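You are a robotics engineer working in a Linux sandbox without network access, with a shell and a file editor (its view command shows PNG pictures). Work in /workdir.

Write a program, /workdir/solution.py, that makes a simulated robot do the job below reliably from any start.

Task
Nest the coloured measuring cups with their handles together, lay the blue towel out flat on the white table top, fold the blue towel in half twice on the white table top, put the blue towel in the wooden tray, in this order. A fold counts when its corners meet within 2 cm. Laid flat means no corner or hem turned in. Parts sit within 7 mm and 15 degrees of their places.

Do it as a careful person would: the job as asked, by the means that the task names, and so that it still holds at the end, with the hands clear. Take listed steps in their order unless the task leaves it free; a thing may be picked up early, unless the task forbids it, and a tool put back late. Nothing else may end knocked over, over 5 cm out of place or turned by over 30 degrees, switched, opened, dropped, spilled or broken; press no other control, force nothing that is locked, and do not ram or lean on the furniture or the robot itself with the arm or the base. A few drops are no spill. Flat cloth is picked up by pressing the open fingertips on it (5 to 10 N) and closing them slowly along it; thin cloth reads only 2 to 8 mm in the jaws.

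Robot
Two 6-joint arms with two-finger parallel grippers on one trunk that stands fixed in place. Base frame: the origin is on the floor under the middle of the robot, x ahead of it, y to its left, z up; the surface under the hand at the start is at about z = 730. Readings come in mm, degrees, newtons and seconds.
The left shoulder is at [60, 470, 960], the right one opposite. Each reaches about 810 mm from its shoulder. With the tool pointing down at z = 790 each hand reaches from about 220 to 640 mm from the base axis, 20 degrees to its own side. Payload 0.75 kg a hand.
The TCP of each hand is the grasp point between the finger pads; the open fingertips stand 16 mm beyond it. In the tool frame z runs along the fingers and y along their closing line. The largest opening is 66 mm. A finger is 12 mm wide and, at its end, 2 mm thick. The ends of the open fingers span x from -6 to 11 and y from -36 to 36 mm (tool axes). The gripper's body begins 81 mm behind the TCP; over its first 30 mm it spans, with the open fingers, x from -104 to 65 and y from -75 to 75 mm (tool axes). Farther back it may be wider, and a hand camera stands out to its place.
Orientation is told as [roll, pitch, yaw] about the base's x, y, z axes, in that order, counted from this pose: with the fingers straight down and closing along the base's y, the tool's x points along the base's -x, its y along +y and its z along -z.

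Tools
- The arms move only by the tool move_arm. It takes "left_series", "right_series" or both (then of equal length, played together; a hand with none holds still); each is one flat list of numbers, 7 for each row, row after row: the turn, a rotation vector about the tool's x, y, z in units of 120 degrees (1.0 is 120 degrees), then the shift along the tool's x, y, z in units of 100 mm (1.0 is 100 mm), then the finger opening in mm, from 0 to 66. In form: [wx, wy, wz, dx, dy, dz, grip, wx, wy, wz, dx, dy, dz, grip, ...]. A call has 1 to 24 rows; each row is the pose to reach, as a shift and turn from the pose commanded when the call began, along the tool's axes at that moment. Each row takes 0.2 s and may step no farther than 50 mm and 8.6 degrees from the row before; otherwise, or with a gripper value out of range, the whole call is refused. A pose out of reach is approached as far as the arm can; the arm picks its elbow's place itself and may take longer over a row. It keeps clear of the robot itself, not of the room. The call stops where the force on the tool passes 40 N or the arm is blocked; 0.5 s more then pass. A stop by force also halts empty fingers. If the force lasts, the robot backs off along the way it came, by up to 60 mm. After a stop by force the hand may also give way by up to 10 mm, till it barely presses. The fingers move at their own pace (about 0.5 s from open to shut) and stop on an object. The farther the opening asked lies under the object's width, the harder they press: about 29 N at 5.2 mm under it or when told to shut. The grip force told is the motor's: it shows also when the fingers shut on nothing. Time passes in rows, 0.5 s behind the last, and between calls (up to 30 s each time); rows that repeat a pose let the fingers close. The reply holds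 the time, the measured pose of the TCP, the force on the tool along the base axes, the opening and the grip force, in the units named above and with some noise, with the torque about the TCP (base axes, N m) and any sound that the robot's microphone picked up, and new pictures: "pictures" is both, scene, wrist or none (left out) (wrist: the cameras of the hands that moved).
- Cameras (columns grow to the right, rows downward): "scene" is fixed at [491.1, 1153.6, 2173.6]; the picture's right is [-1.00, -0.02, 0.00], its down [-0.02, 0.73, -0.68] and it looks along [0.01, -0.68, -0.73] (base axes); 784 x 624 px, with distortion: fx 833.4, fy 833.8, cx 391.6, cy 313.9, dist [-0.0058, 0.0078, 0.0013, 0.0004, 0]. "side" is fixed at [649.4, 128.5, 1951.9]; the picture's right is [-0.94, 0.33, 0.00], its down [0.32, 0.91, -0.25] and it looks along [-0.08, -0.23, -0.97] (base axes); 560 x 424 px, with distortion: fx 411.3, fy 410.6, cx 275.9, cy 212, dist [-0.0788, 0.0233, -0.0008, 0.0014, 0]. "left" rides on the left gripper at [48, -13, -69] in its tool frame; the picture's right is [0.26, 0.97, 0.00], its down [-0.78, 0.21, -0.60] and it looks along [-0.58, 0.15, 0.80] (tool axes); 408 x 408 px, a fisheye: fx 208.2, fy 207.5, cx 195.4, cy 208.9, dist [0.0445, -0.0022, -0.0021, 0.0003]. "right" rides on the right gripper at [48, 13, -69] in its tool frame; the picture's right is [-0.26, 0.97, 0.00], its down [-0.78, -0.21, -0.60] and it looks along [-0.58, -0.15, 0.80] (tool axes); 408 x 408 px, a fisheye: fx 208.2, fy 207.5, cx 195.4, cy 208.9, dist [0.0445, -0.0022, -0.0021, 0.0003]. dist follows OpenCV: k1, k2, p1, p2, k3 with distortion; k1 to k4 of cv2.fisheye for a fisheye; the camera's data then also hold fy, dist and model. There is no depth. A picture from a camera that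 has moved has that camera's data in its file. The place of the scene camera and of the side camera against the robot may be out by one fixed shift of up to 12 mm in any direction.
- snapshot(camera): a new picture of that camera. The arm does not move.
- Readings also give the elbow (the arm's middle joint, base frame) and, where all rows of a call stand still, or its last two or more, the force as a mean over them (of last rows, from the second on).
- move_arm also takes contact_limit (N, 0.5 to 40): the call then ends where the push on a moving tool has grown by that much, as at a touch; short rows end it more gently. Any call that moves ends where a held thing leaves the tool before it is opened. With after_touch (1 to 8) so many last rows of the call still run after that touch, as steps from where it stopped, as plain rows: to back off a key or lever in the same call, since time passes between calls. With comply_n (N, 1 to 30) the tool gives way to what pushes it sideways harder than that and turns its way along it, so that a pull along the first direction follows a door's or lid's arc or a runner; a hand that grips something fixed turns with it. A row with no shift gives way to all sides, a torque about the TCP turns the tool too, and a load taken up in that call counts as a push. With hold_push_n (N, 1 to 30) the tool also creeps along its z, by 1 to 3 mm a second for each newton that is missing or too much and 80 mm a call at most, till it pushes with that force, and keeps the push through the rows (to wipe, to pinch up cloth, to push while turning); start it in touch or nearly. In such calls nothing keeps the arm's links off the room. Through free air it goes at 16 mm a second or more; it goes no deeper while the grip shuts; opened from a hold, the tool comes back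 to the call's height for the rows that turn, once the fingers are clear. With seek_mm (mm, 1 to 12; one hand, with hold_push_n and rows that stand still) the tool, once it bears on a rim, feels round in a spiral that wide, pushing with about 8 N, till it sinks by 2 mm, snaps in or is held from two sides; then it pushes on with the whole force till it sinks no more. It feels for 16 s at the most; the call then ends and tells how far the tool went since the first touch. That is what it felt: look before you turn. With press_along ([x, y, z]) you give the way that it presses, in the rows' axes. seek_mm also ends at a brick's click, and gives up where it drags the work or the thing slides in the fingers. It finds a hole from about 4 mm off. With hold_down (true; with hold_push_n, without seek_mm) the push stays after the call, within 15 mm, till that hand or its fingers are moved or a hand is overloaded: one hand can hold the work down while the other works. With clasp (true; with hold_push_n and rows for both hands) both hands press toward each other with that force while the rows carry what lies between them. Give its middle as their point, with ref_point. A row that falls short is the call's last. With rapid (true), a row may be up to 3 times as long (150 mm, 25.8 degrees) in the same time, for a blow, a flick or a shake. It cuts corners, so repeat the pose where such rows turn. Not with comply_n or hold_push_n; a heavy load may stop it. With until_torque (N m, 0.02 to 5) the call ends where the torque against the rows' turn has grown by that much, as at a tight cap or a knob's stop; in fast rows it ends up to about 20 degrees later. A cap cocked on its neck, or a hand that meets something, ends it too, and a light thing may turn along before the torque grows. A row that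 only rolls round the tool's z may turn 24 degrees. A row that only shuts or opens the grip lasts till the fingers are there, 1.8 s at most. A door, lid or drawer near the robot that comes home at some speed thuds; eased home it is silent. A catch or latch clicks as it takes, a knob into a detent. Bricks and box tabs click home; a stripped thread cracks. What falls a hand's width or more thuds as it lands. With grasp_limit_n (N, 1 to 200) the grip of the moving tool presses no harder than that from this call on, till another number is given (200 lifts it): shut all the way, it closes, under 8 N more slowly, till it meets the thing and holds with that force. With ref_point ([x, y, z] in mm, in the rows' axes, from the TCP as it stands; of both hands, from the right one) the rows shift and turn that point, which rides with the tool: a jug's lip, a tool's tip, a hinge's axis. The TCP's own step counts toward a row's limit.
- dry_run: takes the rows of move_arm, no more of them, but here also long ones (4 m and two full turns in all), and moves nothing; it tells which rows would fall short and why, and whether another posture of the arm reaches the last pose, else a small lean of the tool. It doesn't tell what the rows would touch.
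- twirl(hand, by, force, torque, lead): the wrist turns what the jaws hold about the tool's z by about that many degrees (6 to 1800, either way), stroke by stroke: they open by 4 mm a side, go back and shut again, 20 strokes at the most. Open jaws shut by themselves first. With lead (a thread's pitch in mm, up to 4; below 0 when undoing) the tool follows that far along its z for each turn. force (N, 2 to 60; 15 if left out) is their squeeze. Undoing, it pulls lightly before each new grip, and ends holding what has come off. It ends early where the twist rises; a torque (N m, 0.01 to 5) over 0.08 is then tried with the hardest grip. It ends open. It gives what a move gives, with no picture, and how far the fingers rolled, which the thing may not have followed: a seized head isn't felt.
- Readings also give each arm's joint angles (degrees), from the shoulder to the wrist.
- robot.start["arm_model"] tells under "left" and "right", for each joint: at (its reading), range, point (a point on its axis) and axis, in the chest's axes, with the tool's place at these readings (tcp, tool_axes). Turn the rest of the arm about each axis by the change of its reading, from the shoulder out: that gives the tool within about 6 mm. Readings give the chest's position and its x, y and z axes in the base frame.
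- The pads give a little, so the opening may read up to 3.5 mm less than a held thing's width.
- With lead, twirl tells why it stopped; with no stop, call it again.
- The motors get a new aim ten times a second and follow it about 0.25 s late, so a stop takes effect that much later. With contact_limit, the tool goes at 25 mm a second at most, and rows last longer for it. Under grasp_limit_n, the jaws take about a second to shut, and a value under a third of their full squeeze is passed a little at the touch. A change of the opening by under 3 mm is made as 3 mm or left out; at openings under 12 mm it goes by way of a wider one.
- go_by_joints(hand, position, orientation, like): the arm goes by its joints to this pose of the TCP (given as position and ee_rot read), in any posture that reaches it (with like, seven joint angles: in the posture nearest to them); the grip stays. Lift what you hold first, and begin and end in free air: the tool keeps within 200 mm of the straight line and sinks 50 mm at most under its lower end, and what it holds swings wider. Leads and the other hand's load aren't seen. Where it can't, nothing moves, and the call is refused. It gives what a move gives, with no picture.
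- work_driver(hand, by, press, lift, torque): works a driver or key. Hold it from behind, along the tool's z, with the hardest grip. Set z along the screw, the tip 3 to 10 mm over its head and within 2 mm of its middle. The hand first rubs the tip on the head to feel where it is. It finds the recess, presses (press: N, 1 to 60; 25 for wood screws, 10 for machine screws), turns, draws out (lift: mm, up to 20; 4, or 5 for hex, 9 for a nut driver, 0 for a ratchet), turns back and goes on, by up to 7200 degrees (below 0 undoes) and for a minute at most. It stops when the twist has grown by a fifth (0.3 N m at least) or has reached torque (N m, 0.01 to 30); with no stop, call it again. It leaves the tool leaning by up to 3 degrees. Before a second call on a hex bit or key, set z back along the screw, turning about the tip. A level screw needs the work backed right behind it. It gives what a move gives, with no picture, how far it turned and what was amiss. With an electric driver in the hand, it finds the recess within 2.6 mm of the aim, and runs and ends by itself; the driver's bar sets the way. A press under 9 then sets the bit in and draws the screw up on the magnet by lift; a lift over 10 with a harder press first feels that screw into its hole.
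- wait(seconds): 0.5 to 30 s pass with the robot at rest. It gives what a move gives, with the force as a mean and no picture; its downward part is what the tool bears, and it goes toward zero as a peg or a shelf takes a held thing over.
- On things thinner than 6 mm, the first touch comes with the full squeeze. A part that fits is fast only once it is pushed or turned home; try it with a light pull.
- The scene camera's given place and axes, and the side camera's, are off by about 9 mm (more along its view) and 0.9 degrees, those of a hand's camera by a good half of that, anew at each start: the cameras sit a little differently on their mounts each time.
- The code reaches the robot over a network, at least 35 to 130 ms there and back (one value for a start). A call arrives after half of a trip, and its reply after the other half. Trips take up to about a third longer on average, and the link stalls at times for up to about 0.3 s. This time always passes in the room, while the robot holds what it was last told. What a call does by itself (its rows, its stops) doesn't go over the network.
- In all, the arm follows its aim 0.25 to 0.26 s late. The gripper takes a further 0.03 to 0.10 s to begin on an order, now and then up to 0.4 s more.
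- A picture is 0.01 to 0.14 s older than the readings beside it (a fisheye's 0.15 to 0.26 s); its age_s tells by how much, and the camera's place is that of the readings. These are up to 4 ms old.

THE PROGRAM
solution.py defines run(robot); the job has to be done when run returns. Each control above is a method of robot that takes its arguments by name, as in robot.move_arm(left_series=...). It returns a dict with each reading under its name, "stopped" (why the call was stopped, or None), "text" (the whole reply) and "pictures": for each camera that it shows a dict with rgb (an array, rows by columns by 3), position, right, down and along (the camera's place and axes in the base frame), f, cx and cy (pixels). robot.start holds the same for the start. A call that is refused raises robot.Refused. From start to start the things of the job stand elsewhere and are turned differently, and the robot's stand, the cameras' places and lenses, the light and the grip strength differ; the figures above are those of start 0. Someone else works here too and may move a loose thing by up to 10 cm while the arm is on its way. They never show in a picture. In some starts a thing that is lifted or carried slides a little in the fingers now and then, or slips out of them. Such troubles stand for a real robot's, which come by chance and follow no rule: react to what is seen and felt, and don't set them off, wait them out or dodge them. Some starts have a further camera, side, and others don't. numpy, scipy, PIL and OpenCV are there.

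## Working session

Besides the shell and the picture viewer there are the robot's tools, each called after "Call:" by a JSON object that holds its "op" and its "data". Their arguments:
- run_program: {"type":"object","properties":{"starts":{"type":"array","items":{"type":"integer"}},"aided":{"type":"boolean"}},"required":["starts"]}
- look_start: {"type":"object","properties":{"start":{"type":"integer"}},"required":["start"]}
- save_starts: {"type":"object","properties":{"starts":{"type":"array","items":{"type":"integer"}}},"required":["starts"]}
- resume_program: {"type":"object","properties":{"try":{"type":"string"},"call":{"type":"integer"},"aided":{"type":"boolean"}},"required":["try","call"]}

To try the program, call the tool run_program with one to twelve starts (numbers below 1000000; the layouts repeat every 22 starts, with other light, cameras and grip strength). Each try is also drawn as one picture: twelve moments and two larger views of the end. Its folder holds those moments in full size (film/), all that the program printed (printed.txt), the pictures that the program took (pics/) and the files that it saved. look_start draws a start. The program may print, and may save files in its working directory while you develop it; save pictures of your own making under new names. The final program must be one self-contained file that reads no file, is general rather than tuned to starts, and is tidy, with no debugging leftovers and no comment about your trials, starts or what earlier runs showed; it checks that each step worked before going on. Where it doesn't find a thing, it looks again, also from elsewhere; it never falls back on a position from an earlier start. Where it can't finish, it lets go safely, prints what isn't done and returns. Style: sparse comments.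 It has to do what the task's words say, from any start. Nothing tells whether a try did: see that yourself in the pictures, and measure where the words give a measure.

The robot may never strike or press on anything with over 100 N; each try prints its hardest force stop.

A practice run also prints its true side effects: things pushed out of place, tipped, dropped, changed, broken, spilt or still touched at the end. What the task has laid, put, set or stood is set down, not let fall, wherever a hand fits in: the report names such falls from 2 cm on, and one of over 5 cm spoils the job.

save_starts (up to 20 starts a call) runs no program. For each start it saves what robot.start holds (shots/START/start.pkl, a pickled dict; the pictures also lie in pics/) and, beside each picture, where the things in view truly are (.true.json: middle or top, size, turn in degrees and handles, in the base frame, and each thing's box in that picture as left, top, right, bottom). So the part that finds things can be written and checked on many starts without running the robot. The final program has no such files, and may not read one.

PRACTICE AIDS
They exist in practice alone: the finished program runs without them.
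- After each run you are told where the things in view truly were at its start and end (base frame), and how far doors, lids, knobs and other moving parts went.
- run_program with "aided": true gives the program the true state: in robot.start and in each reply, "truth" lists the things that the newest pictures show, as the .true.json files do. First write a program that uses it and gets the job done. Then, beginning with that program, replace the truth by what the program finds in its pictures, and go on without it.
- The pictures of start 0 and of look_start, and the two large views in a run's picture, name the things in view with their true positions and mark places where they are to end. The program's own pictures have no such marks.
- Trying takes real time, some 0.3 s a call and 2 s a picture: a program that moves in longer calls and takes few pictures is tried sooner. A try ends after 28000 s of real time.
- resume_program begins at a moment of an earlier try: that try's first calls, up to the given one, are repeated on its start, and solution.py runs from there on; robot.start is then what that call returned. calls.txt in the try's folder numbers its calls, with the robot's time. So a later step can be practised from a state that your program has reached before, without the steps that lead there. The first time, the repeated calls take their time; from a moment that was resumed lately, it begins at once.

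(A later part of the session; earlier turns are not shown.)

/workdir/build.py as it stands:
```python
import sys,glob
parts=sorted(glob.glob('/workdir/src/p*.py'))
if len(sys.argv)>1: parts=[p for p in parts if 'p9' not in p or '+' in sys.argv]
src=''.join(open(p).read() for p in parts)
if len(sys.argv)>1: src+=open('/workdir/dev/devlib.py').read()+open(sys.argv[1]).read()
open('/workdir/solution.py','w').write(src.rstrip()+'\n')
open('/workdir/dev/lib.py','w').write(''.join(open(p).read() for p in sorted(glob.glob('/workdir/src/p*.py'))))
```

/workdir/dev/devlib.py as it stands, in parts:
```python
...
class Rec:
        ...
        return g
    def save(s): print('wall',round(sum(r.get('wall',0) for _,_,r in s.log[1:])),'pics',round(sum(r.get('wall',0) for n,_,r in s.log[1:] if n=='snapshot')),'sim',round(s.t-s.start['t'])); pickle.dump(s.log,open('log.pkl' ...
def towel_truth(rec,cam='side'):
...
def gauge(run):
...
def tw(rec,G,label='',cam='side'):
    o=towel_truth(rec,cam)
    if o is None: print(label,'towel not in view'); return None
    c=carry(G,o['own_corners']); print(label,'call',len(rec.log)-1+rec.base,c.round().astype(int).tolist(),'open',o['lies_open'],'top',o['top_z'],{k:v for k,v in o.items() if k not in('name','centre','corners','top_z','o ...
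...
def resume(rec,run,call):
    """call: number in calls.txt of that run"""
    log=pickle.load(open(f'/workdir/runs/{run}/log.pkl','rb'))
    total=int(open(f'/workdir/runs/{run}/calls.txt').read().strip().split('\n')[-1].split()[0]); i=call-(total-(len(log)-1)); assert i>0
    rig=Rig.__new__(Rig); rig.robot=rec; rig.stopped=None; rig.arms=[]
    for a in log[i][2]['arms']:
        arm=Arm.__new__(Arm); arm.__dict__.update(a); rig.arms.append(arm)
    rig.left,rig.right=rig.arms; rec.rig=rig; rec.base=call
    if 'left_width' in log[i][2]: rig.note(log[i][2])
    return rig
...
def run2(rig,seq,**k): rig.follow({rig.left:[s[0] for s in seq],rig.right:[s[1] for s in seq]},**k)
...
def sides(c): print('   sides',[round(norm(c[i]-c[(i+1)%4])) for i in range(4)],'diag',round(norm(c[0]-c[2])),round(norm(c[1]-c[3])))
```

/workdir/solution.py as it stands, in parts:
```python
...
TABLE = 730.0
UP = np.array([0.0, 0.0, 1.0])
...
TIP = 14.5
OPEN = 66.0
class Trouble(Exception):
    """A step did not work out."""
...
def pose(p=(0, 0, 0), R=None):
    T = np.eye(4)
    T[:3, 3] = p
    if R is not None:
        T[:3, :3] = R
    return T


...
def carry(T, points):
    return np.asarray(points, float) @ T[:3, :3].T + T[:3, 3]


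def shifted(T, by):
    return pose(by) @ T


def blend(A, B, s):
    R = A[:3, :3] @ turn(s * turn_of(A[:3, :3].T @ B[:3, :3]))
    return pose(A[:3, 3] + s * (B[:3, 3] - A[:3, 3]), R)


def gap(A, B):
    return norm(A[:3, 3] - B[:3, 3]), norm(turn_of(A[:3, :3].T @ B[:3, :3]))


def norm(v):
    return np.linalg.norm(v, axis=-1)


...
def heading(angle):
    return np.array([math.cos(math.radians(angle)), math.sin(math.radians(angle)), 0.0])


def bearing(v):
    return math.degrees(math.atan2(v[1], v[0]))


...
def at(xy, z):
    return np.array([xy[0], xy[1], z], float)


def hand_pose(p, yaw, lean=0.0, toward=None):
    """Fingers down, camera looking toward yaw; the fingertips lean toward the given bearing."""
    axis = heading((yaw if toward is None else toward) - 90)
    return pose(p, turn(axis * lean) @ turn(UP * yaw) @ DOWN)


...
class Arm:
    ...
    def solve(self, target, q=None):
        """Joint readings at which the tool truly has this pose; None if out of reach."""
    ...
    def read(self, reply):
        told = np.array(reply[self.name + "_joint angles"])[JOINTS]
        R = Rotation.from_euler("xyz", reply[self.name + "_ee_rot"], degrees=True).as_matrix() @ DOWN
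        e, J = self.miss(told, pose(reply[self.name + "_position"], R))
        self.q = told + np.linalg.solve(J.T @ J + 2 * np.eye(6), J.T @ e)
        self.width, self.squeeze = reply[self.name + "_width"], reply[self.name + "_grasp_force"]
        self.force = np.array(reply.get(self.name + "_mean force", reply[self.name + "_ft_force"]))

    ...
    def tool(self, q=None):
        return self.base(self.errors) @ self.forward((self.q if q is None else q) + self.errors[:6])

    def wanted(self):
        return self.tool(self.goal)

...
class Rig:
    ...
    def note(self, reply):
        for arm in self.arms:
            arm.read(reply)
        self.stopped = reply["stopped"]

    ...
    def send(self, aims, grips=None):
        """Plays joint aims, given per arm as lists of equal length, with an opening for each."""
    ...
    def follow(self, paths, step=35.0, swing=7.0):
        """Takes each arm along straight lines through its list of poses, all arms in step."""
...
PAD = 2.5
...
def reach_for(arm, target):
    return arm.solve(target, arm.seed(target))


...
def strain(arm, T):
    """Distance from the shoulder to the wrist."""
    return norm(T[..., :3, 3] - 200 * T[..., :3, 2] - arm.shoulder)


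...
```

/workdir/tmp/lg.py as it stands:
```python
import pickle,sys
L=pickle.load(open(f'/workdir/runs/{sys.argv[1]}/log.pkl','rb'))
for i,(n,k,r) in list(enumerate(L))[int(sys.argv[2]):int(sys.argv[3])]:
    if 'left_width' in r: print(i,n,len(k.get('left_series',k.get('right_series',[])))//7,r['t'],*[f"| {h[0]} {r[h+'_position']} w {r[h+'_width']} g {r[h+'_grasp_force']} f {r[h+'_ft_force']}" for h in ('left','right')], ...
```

View /workdir/tmp/m.png

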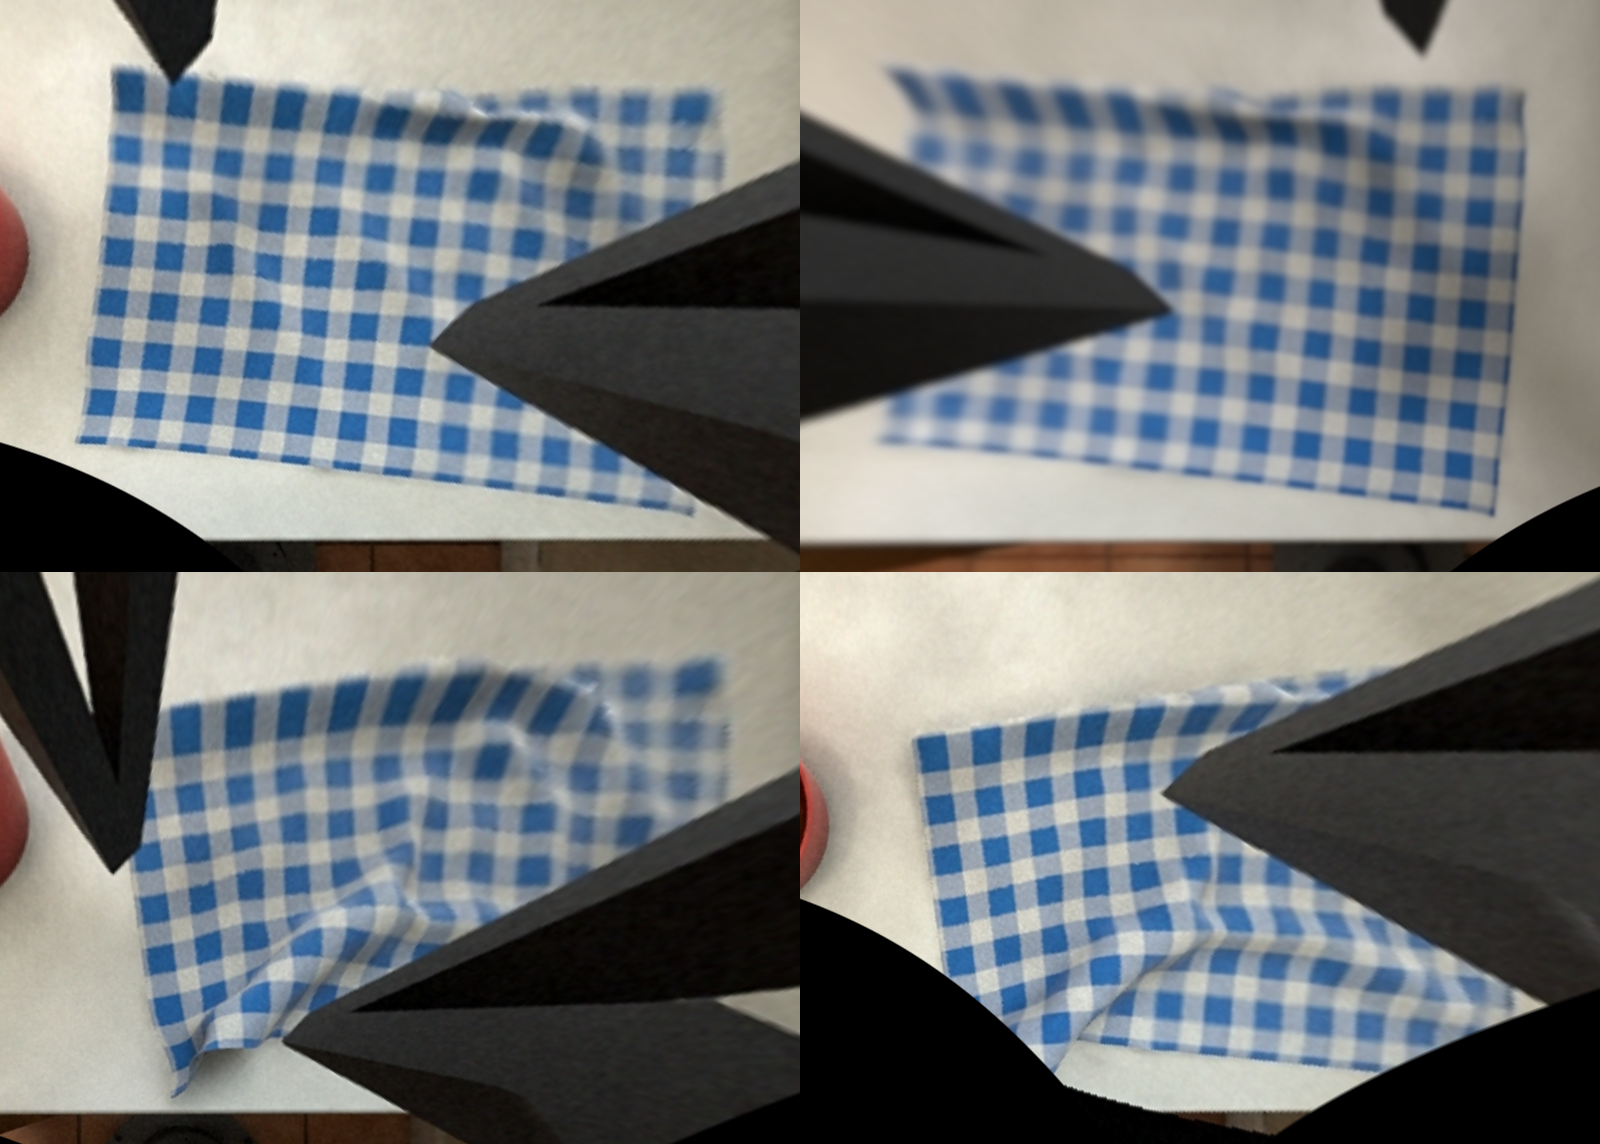

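```bash
cd /workdir && cat > src/p6_hands.py <<'E'


# ---------------------------------------------------------------- handling cloth

PINCH = 50.0
PRESS = 7.0


def fingertips(point, yaw, lean=0.0, toward=None):
    """The tool's pose that has the ends of its fingers at point."""
    return hand_pose(point + UP * 6 * abs(math.sin(math.radians(lean))), yaw, lean, toward) @ pose((-PAD, 0, -TIP))


def tip_of(T):
    return carry(T, (PAD, 0, TIP))


def outstretched(arm, point, yaw, lean=0.0):
    """A pose with the fingertips at point, leaning away from the shoulder as far as the reach demands."""
    toward = bearing(point - arm.shoulder)
    while lean < 110 and strain(arm, fingertips(point, yaw, lean, toward)) > 562:
        lean += 2
    return fingertips(point, yaw, lean, toward)


def rub(rig, strokes, opening, push=PRESS):
    """Presses the fingertips on the table while they slide to the given poses and to the given opening."""
    starts = {arm: arm.wanted() for arm in strokes}
    travel = max(gap(starts[arm], T)[0] for arm, T in strokes.items())
    change = min(abs(arm.grip - opening) for arm in strokes)
    rows = int(change / 4.9) if change > 5 else max(1, math.ceil(travel / 8))
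    aims, grips = {}, {}
    for arm, T in strokes.items():
        goals = [arm.goal]
        for s in np.arange(1, rows + 1) / rows:
            goals.append(arm.solve(blend(starts[arm], T, s), goals[-1]))
            if goals[-1] is None:
                raise Trouble(f"the {arm.name} hand cannot reach {T[:3, 3].round()}")
        arm.way = np.zeros(6)
        aims[arm] = arm.aims(goals[:1], push / 2) + arm.aims(goals[:1] * 2 + goals[1:], push)
        grips[arm] = np.r_[[arm.grip] * 2, np.linspace(arm.grip, opening, rows + 1)]
    rig.send(aims, grips)


def alight(rig, poses, opening):
    """Comes down from above until the fingertips just touch."""
    for arm in poses:
        arm.grip = opening
    rig.follow({arm: [shifted(T, UP * h) for h in (45, 28, 16, 11, 7, 4, 2)] for arm, T in poses.items()})


def rise(rig, arms, height=70.0):
    rig.follow({arm: [shifted(arm.wanted(), UP * h) for h in (8, 25, height)] for arm in arms})
E
cat >> dev/devlib.py <<'E'
def report(rig): print('   ',*[f'{a.name} {tip_of(a.tool())} w {a.width} g {a.squeeze} f {a.force};' for a in rig.arms])
def hover(rig,poses,h=70):
    rig.travel({a:reach_for(a,shifted(T,UP*h)) for a,T in poses.items()})
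def pair(rig,x,w,z,yc,yl=-45,yr=45): return outstretched(rig.left,np.array([x,yc+w/2,z]),yl),outstretched(rig.right,np.array([x,yc-w/2,z]),yr)
def look2(rig,x=360,yc=-100):
    L,R=rig.arms; L.grip=R.grip=OPEN; run2(rig,[(hand_pose((x,yc+140,960),-45,8),hand_pose((x,yc-140,960),45,8))]); rig.note(rig.robot.wait(seconds=0.5))
    return [rig.robot.snapshot(camera=n) for n in ('left','right')]
E
cat > dev/e5.py <<'E'

def run(robot):
    rec=Rec(robot)
    try:
        rig=resume(rec,'024_start0',409); G=gauge('010_start0'); L,R=rig.arms
        c=tw(rec,G,'c'); d={L:-52,R:38}; P={L:fingertips(at(c[3],TABLE)+34*heading(d[L]),d[L]),R:fingertips(at(c[2],TABLE)+34*heading(d[R]),d[R])}
        hover(rig,P); alight(rig,P,50); report(rig); rub(rig,{a:shifted(T,UP*2+22*heading(d[a])) for a,T in P.items()},0); report(rig); rise(rig,[L,R]); report(rig)
        w=norm(tip_of(L.wanted())-tip_of(R.wanted())); print(w); yc=-100
        run2(rig,[pair(rig,400,w,930,yc),pair(rig,560,w,1040,yc),pair(rig,660,w,1040,yc)]); tw(rec,G,'curtain'); report(rig); rec.snapshot(camera='scene')
        run2(rig,[pair(rig,650,w,985,yc),pair(rig,630,w,972,yc),pair(rig,560,w,965,yc),pair(rig,440,w,865,yc),pair(rig,335,w,760,yc),pair(rig,322,w,733,yc)],step=20); sides(tw(rec,G,'down')); report(rig)
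        rub(rig,{L:shifted(L.wanted(),-25*heading(-45)),R:shifted(R.wanted(),-25*heading(45))},55,5); report(rig); rise(rig,[L,R])
        look2(rig); sides(tw(rec,G,'released'))
    finally: rec.save()
E
python3 build.py dev/e5.py; cat > tmp/fake.py <<'E'
"""kinematic dry run of solution.py: python3 fake.py RUN ; replies echo the aims, snapshots echo the last of that camera"""
import sys,pickle,os,numpy as np
os.chdir('/workdir/tmp')
g={}; exec(open('/workdir/solution.py').read(),g)
log=pickle.load(open(f'/workdir/runs/{sys.argv[1]}/log.pkl','rb'))
base=[r for n,k,r in log if 'left_width' in r][-1]
class F:
    Refused=Exception; start=dict(base); n=0; t=0
    def rep(s):
        r=dict(base); r['stopped']=None; r['t']=s.t; return r
    def move_arm(s,**k): s.t+=0.7+0.2*len(k.get('left_series',k.get('right_series')))/7; return s.rep()
    def go_by_joints(s,**k): s.t+=1; return s.rep()
    def wait(s,seconds): s.t+=seconds+0.6; return s.rep()
    def snapshot(s,camera):
        c=[r for n,k,r in log if n=='snapshot' and k['camera']==camera]; return dict(c[-1] if c else {})
g['Rec'].save=lambda s:print('sim',round(F.o.t))
F.o=F(); g['run'](F.o)
E
python3 tmp/fake.py 024_start0 2>&1 | tail -3
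```

```text
released call 427 [[541, 119, 731], [555, -306, 731], [258, -284, 731], [311, 146, 732]] open 0.91 top 750.0 
   sides [425, 297, 433, 232] diag 492 514
sim 28
```

```bash
cd /workdir; ls; ls runs | tail -5; wc -l src/*.py dev/*.py; cat dev/e5.py
```

```text
build.py
dev
pics
runs
shots
solution.py
src
start0
tmp
020_start0
021_start0
022_start0
023_start0
024_start0
   150 src/p1_geom.py
   213 src/p2_arm.py
   307 src/p3_sight.py
   252 src/p4_cups.py
    53 src/p6_hands.py
    30 dev/base0.py
    38 dev/cam0.py
    87 dev/cup0.py
   151 dev/devlib.py
    34 dev/e1.py
     8 dev/e2.py
    34 dev/e3.py
    26 dev/e4.py
    13 dev/e5.py
    80 dev/exp_base.py
    28 dev/kin0.py
   975 dev/lib.py
    16 dev/mont.py
  2495 total

def run(robot):
    rec=Rec(robot)
    try:
        rig=resume(rec,'024_start0',409); G=gauge('010_start0'); L,R=rig.arms
        c=tw(rec,G,'c'); d={L:-52,R:38}; P={L:fingertips(at(c[3],TABLE)+34*heading(d[L]),d[L]),R:fingertips(at(c[2],TABLE)+34*heading(d[R]),d[R])}
        hover(rig,P); alight(rig,P,50); report(rig); rub(rig,{a:shifted(T,UP*2+22*heading(d[a])) for a,T in P.items()},0); report(rig); rise(rig,[L,R]); report(rig)
        w=norm(tip_of(L.wanted())-tip_of(R.wanted())); print(w); yc=-100
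        run2(rig,[pair(rig,400,w,930,yc),pair(rig,560,w,1040,yc),pair(rig,660,w,1040,yc)]); tw(rec,G,'curtain'); report(rig); rec.snapshot(camera='scene')
        run2(rig,[pair(rig,650,w,985,yc),pair(rig,630,w,972,yc),pair(rig,560,w,965,yc),pair(rig,440,w,865,yc),pair(rig,335,w,760,yc),pair(rig,322,w,733,yc)],step=20); sides(tw(rec,G,'down')); report(rig)
        rub(rig,{L:shifted(L.wanted(),-25*heading(-45)),R:shifted(R.wanted(),-25*heading(45))},55,5); report(rig); rise(rig,[L,R])
        look2(rig); sides(tw(rec,G,'released'))
    finally: rec.save()
```

```bash
cd /workdir; cat src/p1_geom.py src/p2_arm.py src/p6_hands.py
```

```text
"""Nest the measuring cups, spread the towel, fold it twice and put it in the tray.

Lengths are in mm, angles in degrees, poses are 4x4 matrices in the base frame.
"""
import math

import cv2
import numpy as np
from scipy.ndimage import binary_fill_holes
from scipy.spatial.transform import Rotation

TABLE = 730.0
UP = np.array([0.0, 0.0, 1.0])
DOWN = np.diag([-1.0, 1.0, -1.0])
TIP = 14.5
OPEN = 66.0


class Trouble(Exception):
    """A step did not work out."""


# ---------------------------------------------------------------- geometry

def pose(p=(0, 0, 0), R=None):
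    T = np.eye(4)
    T[:3, 3] = p
    if R is not None:
        T[:3, :3] = R
    return T


def turn(vector):
    return cv2.Rodrigues(np.radians(np.asarray(vector, float)))[0]


def turn_of(R):
    return Rotation.from_matrix(R).as_rotvec(degrees=True)


def nudge(x):
    return pose(x[:3], turn(x[3:]))


def inv(T):
    return pose(-T[:3, :3].T @ T[:3, 3], T[:3, :3].T)


def carry(T, points):
    return np.asarray(points, float) @ T[:3, :3].T + T[:3, 3]


def shifted(T, by):
    return pose(by) @ T


def blend(A, B, s):
    R = A[:3, :3] @ turn(s * turn_of(A[:3, :3].T @ B[:3, :3]))
    return pose(A[:3, 3] + s * (B[:3, 3] - A[:3, 3]), R)


def gap(A, B):
    return norm(A[:3, 3] - B[:3, 3]), norm(turn_of(A[:3, :3].T @ B[:3, :3]))


def norm(v):
    return np.linalg.norm(v, axis=-1)


def unit(v):
    v = np.asarray(v, float)
    return v / (norm(v)[..., None] + 1e-12)


def heading(angle):
    return np.array([math.cos(math.radians(angle)), math.sin(math.radians(angle)), 0.0])


def bearing(v):
    return math.degrees(math.atan2(v[1], v[0]))


def wrap(angle):
    return (angle + 180) % 360 - 180


def at(xy, z):
    return np.array([xy[0], xy[1], z], float)


def hand_pose(p, yaw, lean=0.0, toward=None):
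    """Fingers down, camera looking toward yaw; the fingertips lean toward the given bearing."""
    axis = heading((yaw if toward is None else toward) - 90)
    return pose(p, turn(axis * lean) @ turn(UP * yaw) @ DOWN)


def sample(image, uv):
    uv = np.asarray(uv, np.float32)
    return cv2.remap(image, uv[..., 0], uv[..., 1], cv2.INTER_LINEAR)


class View:
    """A picture with its lens and the pose of its camera."""

    def __init__(self, picture):
        self.rgb = np.asarray(picture["rgb"])
        axes = np.array([picture["right"], picture["down"], picture["along"]], float).T
        self.pose = pose(picture["position"], Rotation.from_matrix(axes).as_matrix())
        self.focal = np.array([picture["f"], picture.get("fy", picture["f"])])
        self.centre = np.array([picture["cx"], picture["cy"]])
        self.dist = np.array(picture.get("dist", [0] * 5), float)
        self.fisheye = picture.get("model") == "fisheye"

    def pixels(self, X):
        """Pixels of points given in the camera's frame."""
        k = self.dist
        if self.fisheye:
            r = np.hypot(X[..., 0], X[..., 1]) + 1e-9
            t = np.minimum(np.arctan2(r, X[..., 2]), 1.6)
            t2 = t * t
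            xy = X[..., :2] * (t * (1 + t2 * (k[0] + t2 * (k[1] + t2 * (k[2] + t2 * k[3])))) / r)[..., None]
        else:
            z = np.maximum(X[..., 2], 1e-3)
            x, y = X[..., 0] / z, X[..., 1] / z
            r2 = np.minimum(x * x + y * y, 1.5)
            g = 1 + r2 * (k[0] + r2 * (k[1] + r2 * k[4]))
            xy = np.stack([x * g + 2 * k[2] * x * y + k[3] * (r2 + 2 * x * x),
                           y * g + 2 * k[3] * x * y + k[2] * (r2 + 2 * y * y)], -1)
        return xy * self.focal + self.centre

    def project(self, points):
        return self.pixels(carry(inv(self.pose), points))

    def rays(self, uv):
        xy = (np.asarray(uv, float).reshape(-1, 2) - self.centre) / self.focal
        if self.fisheye:
            k, seen = self.dist, norm(xy) + 1e-9
            t = seen
            for _ in range(8):
                t = seen / (1 + t**2 * (k[0] + t**2 * (k[1] + t**2 * (k[2] + t**2 * k[3]))))
            d = np.c_[xy * (np.sin(t) / seen)[:, None], np.cos(t)]
        else:
            xy = cv2.undistortPoints(xy[:, None], np.eye(3), self.dist)[:, 0]
            d = unit(np.c_[xy, np.ones(len(xy))])
        return d @ self.pose[:3, :3].T

    def on_plane(self, uv, z):
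        d, eye = self.rays(uv), self.pose[:3, 3]
        return eye + d * ((z - eye[2]) / np.minimum(d[:, 2], -1e-3))[:, None]


# ---------------------------------------------------------------- arms

JOINTS = [0, 1, 3, 4, 5, 6]
STIFFNESS = np.array([3700.0, 3700.0, 4500.0, 2000.0, 2000.0, 1000.0])  # N mm per degree


class Arm:
    """Kinematics of one arm. errors holds those of its joint readings, camera mount and base, six each."""

    def __init__(self, name, start):
        model, chest = start["arm_model"][name], np.array(start["chest position"], float).round()
        self.name = name
        self.zero = np.array(model["at"])[JOINTS]
        self.points = np.array(model["point"])[JOINTS] + chest
        self.axes = unit(np.array(model["axis"])[JOINTS])
        self.limits = np.array(model["range"])[JOINTS]
        self.home = pose(model["tcp"] + chest, Rotation.from_matrix(np.array(model["tool_axes"]).T).as_matrix())
        self.shoulder = self.points[1]
        self.errors = np.zeros(18)
        self.blur = 0.0
        self.read(start)
        self.mount = inv(self.forward(self.q)) @ View(start["pictures"][name]).pose
        self.goal = self.q.copy()
        self.aim = None
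        self.way = np.zeros(6)
        self.grip = OPEN

    def forward(self, q, jacobian=False):
        R, t, axes, points = np.eye(3), np.zeros(3), [], []
        for axis, point, angle in zip(self.axes, self.points, q - self.zero):
            axes.append(R @ axis)
            points.append(R @ point + t)
            R = R @ turn(axis * angle)
            t = points[-1] - R @ point
        T = pose(t, R) @ self.home
        if not jacobian:
            return T
        axes = np.array(axes)
        return T, np.vstack([np.radians(np.cross(axes, T[:3, 3] - points).T), axes.T])

    def miss(self, q, target):
        T, J = self.forward(q, True)
        return np.r_[target[:3, 3] - T[:3, 3], turn_of(target[:3, :3] @ T[:3, :3].T)], J

    def solve(self, target, q=None):
        """Joint readings at which the tool truly has this pose; None if out of reach."""
        q = (self.goal if q is None else q) + self.errors[:6]
        target = inv(self.base(self.errors)) @ target
        for _ in range(40):
            e, J = self.miss(q, target)
            if np.abs(e).max() < 0.01:
                q = q - self.errors[:6]
                return q if self.room(q) > 0 else None
            step = np.linalg.solve(J.T @ J + 1e-3 * np.eye(6), J.T @ e)
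            q = q + step * min(1, 15 / np.abs(step).max())
        return None

    def seed(self, target):
        """Joint angles near those of a usual posture for this pose."""
        azimuth = bearing(target[:3, 3] - self.shoulder)
        roll = wrap(bearing(-target[:3, 0]) - azimuth)
        side = np.sign(self.axes[0, 2])
        return np.array([side * azimuth, 30, 80, 0, 70, -side * roll])

    def room(self, q):
        """Least distance to a joint's limit or to the stretched elbow."""
        spare = np.minimum(q - self.limits[:, 0], self.limits[:, 1] - q) - 1
        return min(spare.min(), q[2] + self.errors[2] - 24)

    def read(self, reply):
        told = np.array(reply[self.name + "_joint angles"])[JOINTS]
        R = Rotation.from_euler("xyz", reply[self.name + "_ee_rot"], degrees=True).as_matrix() @ DOWN
        e, J = self.miss(told, pose(reply[self.name + "_position"], R))
        self.q = told + np.linalg.solve(J.T @ J + 2 * np.eye(6), J.T @ e)
        self.width, self.squeeze = reply[self.name + "_width"], reply[self.name + "_grasp_force"]
        self.force = np.array(reply.get(self.name + "_mean force", reply[self.name + "_ft_force"]))

    def base(self, errors):
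        return pose(self.shoulder) @ nudge(errors[12:]) @ pose(-self.shoulder)

    def tool(self, q=None):
        return self.base(self.errors) @ self.forward((self.q if q is None else q) + self.errors[:6])

    def wanted(self):
        return self.tool(self.goal)

    def camera(self, q, errors=None):
        errors = self.errors if errors is None else errors
        return self.base(errors) @ self.forward(q + errors[:6]) @ self.mount @ nudge(errors[6:12])

    def lag(self, q, way):
        """How far each joint stays off its aim when it moves the given way (-1 to 1)."""
        T = self.forward(q)
        reach = norm((T[:3, 3] - 200 * T[:3, 2] - self.shoulder)[:2])
        rising = np.array([-0.15, 0.35, -0.1, -0.13, -0.25, -0.2])
        falling = np.array([0.15, 0.0052 * reach, 0.85, 0.13, 0.25, 0.2])
        return (rising + falling) / 2 + way * (rising - falling) / 2

    def aims(self, goals, push=0.0):
        """Joint aims that make the soft joints follow these goals, pressing down with push newtons."""
        aims = []
        for q in goals:
            step = q - self.goal
            self.way = np.where(np.abs(step) > 0.02, np.sign(step), self.way)
            self.goal = q
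            torque = -push * np.degrees(self.forward(q, True)[1][2])
            aims.append(q - self.lag(q, self.way) + torque / STIFFNESS)
        return aims


class Rig:
    """Moves the arms in the true frame and takes their pictures."""

    def __init__(self, robot):
        self.robot = robot
        self.left, self.right = self.arms = [Arm(name, robot.start) for name in ("left", "right")]
        self.stopped = None

    def note(self, reply):
        for arm in self.arms:
            arm.read(reply)
        self.stopped = reply["stopped"]

    def jump(self, arm, q):
        """Goes by the joints, through free air; the arm's aim is known exactly afterwards."""
        arm.aim = arm.aims([q])[0]
        T = arm.forward(arm.aim)
        angles = Rotation.from_matrix(T[:3, :3] @ DOWN).as_euler("xyz", degrees=True)
        self.note(self.robot.go_by_joints(hand=arm.name, position=T[:3, 3].tolist(), orientation=angles.tolist(),
                                          like=np.insert(arm.aim, 2, 0).tolist()))
        self.check_stop([arm])

    def check_stop(self, arms):
        if self.stopped:
            for arm in arms:
                arm.goal, arm.way = arm.q.copy(), np.zeros(6)
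                arm.aim = arm.q - arm.lag(arm.q, arm.way)
            raise Trouble(f"move stopped: {self.stopped}")

    def send(self, aims, grips=None):
        """Plays joint aims, given per arm as lists of equal length, with an opening for each."""
        arms, rows = list(aims), []
        last = {arm: arm.aim for arm in arms}
        for k in range(len(aims[arms[0]])):
            steps = [gap(arm.forward(last[arm]), arm.forward(aims[arm][k])) for arm in arms]
            parts = max(1, *(math.ceil(max(d / 46, a / 8)) for d, a in steps))
            for s in np.arange(1, parts + 1) / parts:
                rows.append({arm: (last[arm] + s * (aims[arm][k] - last[arm]),
                                   grips[arm][k] if grips and arm in grips else arm.grip) for arm in arms})
            last = {arm: aims[arm][k] for arm in arms}
        for first in range(0, len(rows), 24):
            series = {}
            for arm in arms:
                origin, numbers = inv(arm.forward(arm.aim)), []
                for row in rows[first:first + 24]:
                    arm.aim, arm.grip = row[arm]
                    T = origin @ arm.forward(arm.aim)
                    numbers += [*turn_of(T[:3, :3]) / 120, *T[:3, 3] / 100, arm.grip]
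                series[arm.name + "_series"] = [float(x) for x in numbers]
            self.note(self.robot.move_arm(**series))
            self.check_stop(arms)

    def follow(self, paths, step=35.0, swing=7.0):
        """Takes each arm along straight lines through its list of poses, all arms in step."""
        goals = {arm: [arm.goal] for arm in paths}
        last = {arm: arm.wanted() for arm in paths}
        for targets in zip(*paths.values()):
            targets = dict(zip(paths, targets))
            gaps = [gap(last[arm], T) for arm, T in targets.items()]
            count = max(1, *(math.ceil(max(d / step, a / swing)) for d, a in gaps))
            for arm, T in targets.items():
                for s in np.arange(1, count + 1) / count:
                    q = arm.solve(blend(last[arm], T, s), goals[arm][-1])
                    if q is None:
                        raise Trouble(f"the {arm.name} hand cannot reach {T[:3, 3].round()}")
                    goals[arm].append(q)
            last = targets
        self.send({arm: arm.aims(qs[1:]) for arm, qs in goals.items()})

    def move(self, arm, *targets, **pace):
        self.follow({arm: targets}, **pace)

    def travel(self, goals):
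        """Takes each arm to its joint angles along a straight line in joint space."""
        count = 1
        for arm, q in goals.items():
            poses = [arm.forward(arm.goal + s * (q - arm.goal)) for s in np.linspace(0, 1, 9)]
            d, a = np.max([gap(A, B) for A, B in zip(poses, poses[1:])], 0) * 8
            count = max(count, math.ceil(d / 42), math.ceil(a / 7.5))
        shares = np.arange(1, count + 1) / count
        self.send({arm: arm.aims([arm.goal + s * (q - arm.goal) for s in shares]) for arm, q in goals.items()})

    def lower(self, arm, target, heights, step=4.0):
        """Descends to these heights over target, each stage making up for the sideways error of the last."""
        offset = np.zeros(3)
        for height in heights:
            self.move(arm, shifted(target, UP * height + offset), step=step)
            offset[:2] -= (0.7 * (arm.tool() - target)[:2, 3]).clip(-2, 2)

    def fingers(self, arms, opening, step=OPEN):
        rows = max(1, int(min(abs(arm.grip - opening) for arm in arms) / step))
        grips = {arm: np.linspace(arm.grip, opening, rows + 1)[1:] for arm in arms}
        self.send({arm: [arm.aim] * rows for arm in arms}, grips)

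    def look(self, arm):
        """A picture from the hand at rest, with its camera's true pose."""
        self.note(self.robot.wait(seconds=0.5))
        view = View(self.robot.snapshot(camera=arm.name)["pictures"][arm.name])
        view.arm, view.q = arm, arm.q.copy()
        view.pose = arm.camera(view.q)
        return view



# ---------------------------------------------------------------- handling cloth

PINCH = 50.0
PRESS = 7.0


def fingertips(point, yaw, lean=0.0, toward=None):
    """The tool's pose that has the ends of its fingers at point."""
    return hand_pose(point + UP * 6 * abs(math.sin(math.radians(lean))), yaw, lean, toward) @ pose((-PAD, 0, -TIP))


def tip_of(T):
    return carry(T, (PAD, 0, TIP))


def outstretched(arm, point, yaw, lean=0.0):
    """A pose with the fingertips at point, leaning away from the shoulder as far as the reach demands."""
    toward = bearing(point - arm.shoulder)
    while lean < 110 and strain(arm, fingertips(point, yaw, lean, toward)) > 562:
        lean += 2
    return fingertips(point, yaw, lean, toward)


def rub(rig, strokes, opening, push=PRESS):
    """Presses the fingertips on the table while they slide to the given poses and to the given opening."""
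    starts = {arm: arm.wanted() for arm in strokes}
    travel = max(gap(starts[arm], T)[0] for arm, T in strokes.items())
    change = min(abs(arm.grip - opening) for arm in strokes)
    rows = int(change / 4.9) if change > 5 else max(1, math.ceil(travel / 8))
    aims, grips = {}, {}
    for arm, T in strokes.items():
        goals = [arm.goal]
        for s in np.arange(1, rows + 1) / rows:
            goals.append(arm.solve(blend(starts[arm], T, s), goals[-1]))
            if goals[-1] is None:
                raise Trouble(f"the {arm.name} hand cannot reach {T[:3, 3].round()}")
        arm.way = np.zeros(6)
        aims[arm] = arm.aims(goals[:1], push / 2) + arm.aims(goals[:1] * 2 + goals[1:], push)
        grips[arm] = np.r_[[arm.grip] * 2, np.linspace(arm.grip, opening, rows + 1)]
    rig.send(aims, grips)


def alight(rig, poses, opening):
    """Comes down from above until the fingertips just touch."""
    for arm in poses:
        arm.grip = opening
    rig.follow({arm: [shifted(T, UP * h) for h in (45, 28, 16, 11, 7, 4, 2)] for arm, T in poses.items()})


def rise(rig, arms, height=70.0):
    rig.follow({arm: [shifted(arm.wanted(), UP * h) for h in (8, 25, height)] for arm in arms})
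```

```bash
cd /workdir; cat dev/devlib.py
```

```text
import pickle, time, copy
np.set_printoptions(precision=1, suppress=True, linewidth=200)
class Rec:
    def __init__(s, robot):
        s.rig=None; s.base=0; s.robot=robot; s.start=robot.start; s.Refused=robot.Refused; s.log=[('start',{},robot.start)]; s.last=robot.start; s.t=robot.start.get('t',0)
    def __getattr__(s,name):
        f=getattr(s.robot,name)
        def g(**kw):
            t0=time.time(); r=f(**kw); r['wall']=time.time()-t0; r['arms']=copy.deepcopy([a.__dict__ for a in s.rig.arms]) if s.rig else None; s.log.append((name,kw,r)); s.last=r; s.t=r.get('t',s.t); return r
        return g
    def save(s): print('wall',round(sum(r.get('wall',0) for _,_,r in s.log[1:])),'pics',round(sum(r.get('wall',0) for n,_,r in s.log[1:] if n=='snapshot')),'sim',round(s.t-s.start['t'])); pickle.dump(s.log,open('log.pkl','wb'))
def towel_truth(rec,cam='side'):
    r=rec.snapshot(camera=cam)
    for o in r.get('truth',[]) if isinstance(r.get('truth'),list) else r.get('truth',{}).get('things',[]):
        if 'towel' in o['name']: return o
def things(r):
    t=r.get('truth',[]); return t['things'] if isinstance(t,dict) else t
def true_cups(truth):
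    out={}
    D=[120,90,82,70,61,52,39]
    for o in truth:
        if 'measure' in o['name']:
            i=int(np.argmin([abs(o['size'][1]-d) for d in D])); a=math.radians(o['yaw'])
            out[i]=np.array([o['centre'][0]-25*math.cos(a),o['centre'][1]-25*math.sin(a),o['yaw'],*o['foot_top_z'],o['tilt']])
    return out
def keep(obj,name='state.pkl'):
    rig=obj.rig; rb=rig.robot; rig.robot=None
    d=dict(arms=[a.__dict__ for a in rig.arms],cups=[{k:v for k,v in c.__dict__.items() if k not in('pinches','stations')} for c in obj.cups],bare=obj.bare)
    pickle.dump(d,open(name,'wb')); rig.robot=rb
def restore(rec,path):
    d=pickle.load(open(path,'rb'))
    rig=Rig.__new__(Rig); rig.robot=rec; rig.stopped=None; rig.arms=[]
    for a in d['arms']:
        arm=Arm.__new__(Arm); arm.__dict__.update(a); rig.arms.append(arm)
    rig.left,rig.right=rig.arms; rec.rig=rig
    return rig,d
def gauge(run):
    d=pickle.load(open(f'/workdir/runs/{run}/survey.pkl','rb')); s=int(run.split('start')[1])%22
    import json,glob
    tr={}
    for f in glob.glob(f'/workdir/shots/{s}/pics/*.true.json'):
        t=json.load(open(f)); tr.update(true_cups(t['things'] if isinstance(t,dict) else t))
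    ks=[k for k in tr if d['cups'][k]['pose'] is not None]
    A=np.array([tr[k][:2] for k in ks]); B=np.array([d['cups'][k]['pose'][:2,3] for k in ks])
    a,b=A-A.mean(0),B-B.mean(0); th=math.atan2((a[:,0]*b[:,1]-a[:,1]*b[:,0]).sum(),(a*b).sum())
    G=pose((0,0,0),turn(UP*math.degrees(th))); G[:2,3]=B.mean(0)-G[:2,:2]@A.mean(0)
    return G
def tw(rec,G,label='',cam='side'):
    o=towel_truth(rec,cam)
    if o is None: print(label,'towel not in view'); return None
    c=carry(G,o['own_corners']); print(label,'call',len(rec.log)-1+rec.base,c.round().astype(int).tolist(),'open',o['lies_open'],'top',o['top_z'],{k:v for k,v in o.items() if k not in('name','centre','corners','top_z','own_corners','lies_open','box')} or ''); return c
def keep_rig(rig,name='state.pkl',**extra):
    pickle.dump(dict(arms=[a.__dict__ for a in rig.arms],**extra),open(name,'wb'))

def pinch(rig,poses,opening=40,depth=2,rows=10):
    for a in poses: a.grip=opening
    rig.follow({a:[shifted(T,UP*40),shifted(T,UP*12)] for a,T in poses.items()},step=20)
    rig.follow({a:[shifted(T,-UP*depth)] for a,T in poses.items()},step=4)
    for a,T in poses.items(): print(' pressed',a.name,a.tool()[:3,3]-T[:3,3],a.force)
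    rig.fingers(list(poses),0,rows)
    for a,T in poses.items(): print(' shut',a.name,a.tool()[:3,3]-T[:3,3],a.force,a.width)
    rig.follow({a:[shifted(T,UP*30)] for a,T in poses.items()},step=8)
    for a,T in poses.items(): print(' lifted',a.name,a.force,a.width)
def tip_pose(xy,yaw,lean=0,toward=None): return hand_pose(at(xy,TABLE),yaw,lean,toward)@pose((-PAD,0,-TIP))
def pinch2(rig,poses,opening=40,push=7,rows=10,quiet=False):
    for a in poses: a.grip=opening
    rig.follow({a:[shifted(T,UP*40),shifted(T,UP*14)] for a,T in poses.items()},step=20)
    rig.follow({a:[shifted(T,UP*2)] for a,T in poses.items()},step=4)
    s=''.join(f' touch {a.name} {a.tool()[:3,3]-T[:3,3]} {a.force}' for a,T in poses.items())
    for a in poses: a.way=np.zeros(6)
    rig.send({a:[a.aims([a.goal],push*k/3)[0] for k in (1,2,3,3,3)] for a in poses})
    s+=''.join(f' pressed {a.tool()[:3,3]-T[:3,3]} {a.force}' for a,T in poses.items())
    try: rig.fingers(list(poses),0,5)
    except Trouble as e: s+=' '+str(e)[14:50]
    s+=''.join(f' shut {a.tool()[:3,3]-T[:3,3]} {a.force} w {a.width} g {a.squeeze}' for a,T in poses.items())
    if not quiet: print(s)
    return all(a.width>0.7 for a in poses)

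def resume(rec,run,call):
    """call: number in calls.txt of that run"""
    log=pickle.load(open(f'/workdir/runs/{run}/log.pkl','rb'))
    total=int(open(f'/workdir/runs/{run}/calls.txt').read().strip().split('\n')[-1].split()[0]); i=call-(total-(len(log)-1)); assert i>0
    rig=Rig.__new__(Rig); rig.robot=rec; rig.stopped=None; rig.arms=[]
    for a in log[i][2]['arms']:
        arm=Arm.__new__(Arm); arm.__dict__.update(a); rig.arms.append(arm)
    rig.left,rig.right=rig.arms; rec.rig=rig; rec.base=call
    if 'left_width' in log[i][2]: rig.note(log[i][2])
    return rig
def touch_pose(xy,yaw,lean=0):
    return hand_pose(at(xy,TABLE+6*abs(math.sin(math.radians(lean)))),yaw,lean)@pose((-PAD,0,-TIP))
def easy_pose(arm,xy,yaw,slack=0,leans=(0,10,-10,20,-20,30,-30,40,-40)):
    opts=[]
    for dy in range(-slack,slack+1,15):
        for flip in (0,180):
            for lean in leans:
                T=touch_pose(xy,yaw+dy+flip,lean); q=reach_for(arm,T)
                if q is not None and arm.room(q)>3 and q[4]>12 and reach_for(arm,shifted(T,UP*60)) is not None:
                    opts.append((abs(lean)+0.5*abs(dy)+0.05*abs(q[5])+0.5*max(0,strain(arm,T)-540),T,(yaw+dy+flip,lean)))
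    o=min(opts,key=lambda o:o[0]); print(' pose',arm.name,o[2]); return o[1]
def blueness(v):
    im=v.image; return (im[...,2]-im[...,0])/(im[...,2]+im[...,0]+0.1)
def wedge_at(v,xy,rad=12):
    s=np.arange(-80,81,1.0); P=np.stack(np.meshgrid(xy[0]+s,xy[1]+s,[TABLE+1]),-1)[:,:,0]
    m=np.uint8(sample(blueness(v),v.project(P))>0.075)
    m=np.float32(cv2.morphologyEx(m,cv2.MORPH_CLOSE,cv2.getStructuringElement(cv2.MORPH_ELLIPSE,(27,27))))
    k=np.arange(-40,41.); X,Y=np.meshgrid(k,k); r=np.hypot(X,Y); A=np.degrees(np.arctan2(Y,X)); best=(-9,)
    near=np.hypot(*np.meshgrid(s,s))<=rad
    for a in range(0,360,5):
        d=np.abs(wrap(A-a)); i=(d<45)&(r<40); o=(d>45)&(d<120)&(r<40)
        sc=np.where(near,cv2.filter2D(m,-1,np.float32(i/i.sum()-o/o.sum())),-9); j=np.unravel_index(sc.argmax(),sc.shape)
        if sc[j]>best[0]: best=(sc[j],P[j][:2],a)
    print(' wedge',round(best[0],2),best[1],best[2],'off truth',best[1]-xy[:2]); return best[1],best[2]
def look_at(rig,arm,xy,height=130):
    az=bearing(at(xy,0)-arm.shoulder)
    for lean in (0,10,20,30,40):
        T=hand_pose(at(xy,TABLE+height)-heading(az)*(height*math.tan(math.radians(lean))*0.3-10),az,lean); q=reach_for(arm,T)
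        if q is not None and strain(arm,T)<560: break
    arm.grip=OPEN; go(rig,arm,T); return balance(rig.look(arm))
def grab(rig,arm,xy,inset=34,opening=50):
    for attempt in range(3):
        p,a=wedge_at(look_at(rig,arm,xy),xy,12+15*attempt)
        T=easy_pose(arm,p+inset*heading(a)[:2],a,90)
        go(rig,arm,shifted(T,UP*60))
        if pinch2(rig,{arm:T},opening): return T
        rig.fingers([arm],40); rig.move(arm,shifted(T,UP*60)); rig.jump(arm,arm.goal); inset+=5
    raise Trouble('no grab')
def both(x,w,z,yc=-100,yl=-90,yr=90,lean=0,tl=None,tr=None): return hand_pose((x,yc+w/2,z),yl,lean,tl),hand_pose((x,yc-w/2,z),yr,lean,tr)
def run2(rig,seq,**k): rig.follow({rig.left:[s[0] for s in seq],rig.right:[s[1] for s in seq]},**k)
def overview(rig,x=430,yc=-100):
    rig.left.grip=rig.right.grip=OPEN
    run2(rig,[(hand_pose((x+10,yc+190,940),-45,12),hand_pose((x+20,yc-190,940),45,0,0))]); rig.note(rig.robot.wait(seconds=0.5))
    return [rig.robot.snapshot(camera=n) for n in ('left','right')]
def drag(rig,arm,xy,to,yaw,push=5,opening=16,step=10):
    xy,to=np.array(xy,float),np.array(to,float)
    far=max((xy,to),key=lambda p:norm(p-arm.shoulder[:2]))
    T=easy_pose(arm,far,yaw,90); A=shifted(T,at(xy-far,0)); B=shifted(T,at(to-far,0))
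    arm.grip=opening; go(rig,arm,shifted(A,UP*60)); rig.move(arm,shifted(A,UP*14),step=25); rig.move(arm,shifted(A,UP*2),step=4)
    n=math.ceil(norm(to-xy)/step); qs=[arm.goal]
    for s in np.arange(1,n+1)/n: qs.append(arm.solve(shifted(blend(A,B,s),UP*2),qs[-1]))
    arm.way=np.zeros(6)
    rig.send({arm:arm.aims([qs[0]]*2+qs[1:],push)}); print(' dragged',arm.tool()[:3,3]-B[:3,3],arm.force)
    rig.move(arm,shifted(B,UP*15),shifted(B,UP*70),step=25)
def sides(c): print('   sides',[round(norm(c[i]-c[(i+1)%4])) for i in range(4)],'diag',round(norm(c[0]-c[2])),round(norm(c[1]-c[3])))
def report(rig): print('   ',*[f'{a.name} {tip_of(a.tool())} w {a.width} g {a.squeeze} f {a.force};' for a in rig.arms])
def hover(rig,poses,h=70):
    rig.travel({a:reach_for(a,shifted(T,UP*h)) for a,T in poses.items()})
def pair(rig,x,w,z,yc,yl=-45,yr=45): return outstretched(rig.left,np.array([x,yc+w/2,z]),yl),outstretched(rig.right,np.array([x,yc-w/2,z]),yr)
def look2(rig,x=360,yc=-100):
    L,R=rig.arms; L.grip=R.grip=OPEN; run2(rig,[(hand_pose((x,yc+140,960),-45,8),hand_pose((x,yc-140,960),45,8))]); rig.note(rig.robot.wait(seconds=0.5))
    return [rig.robot.snapshot(camera=n) for n in ('left','right')]
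```

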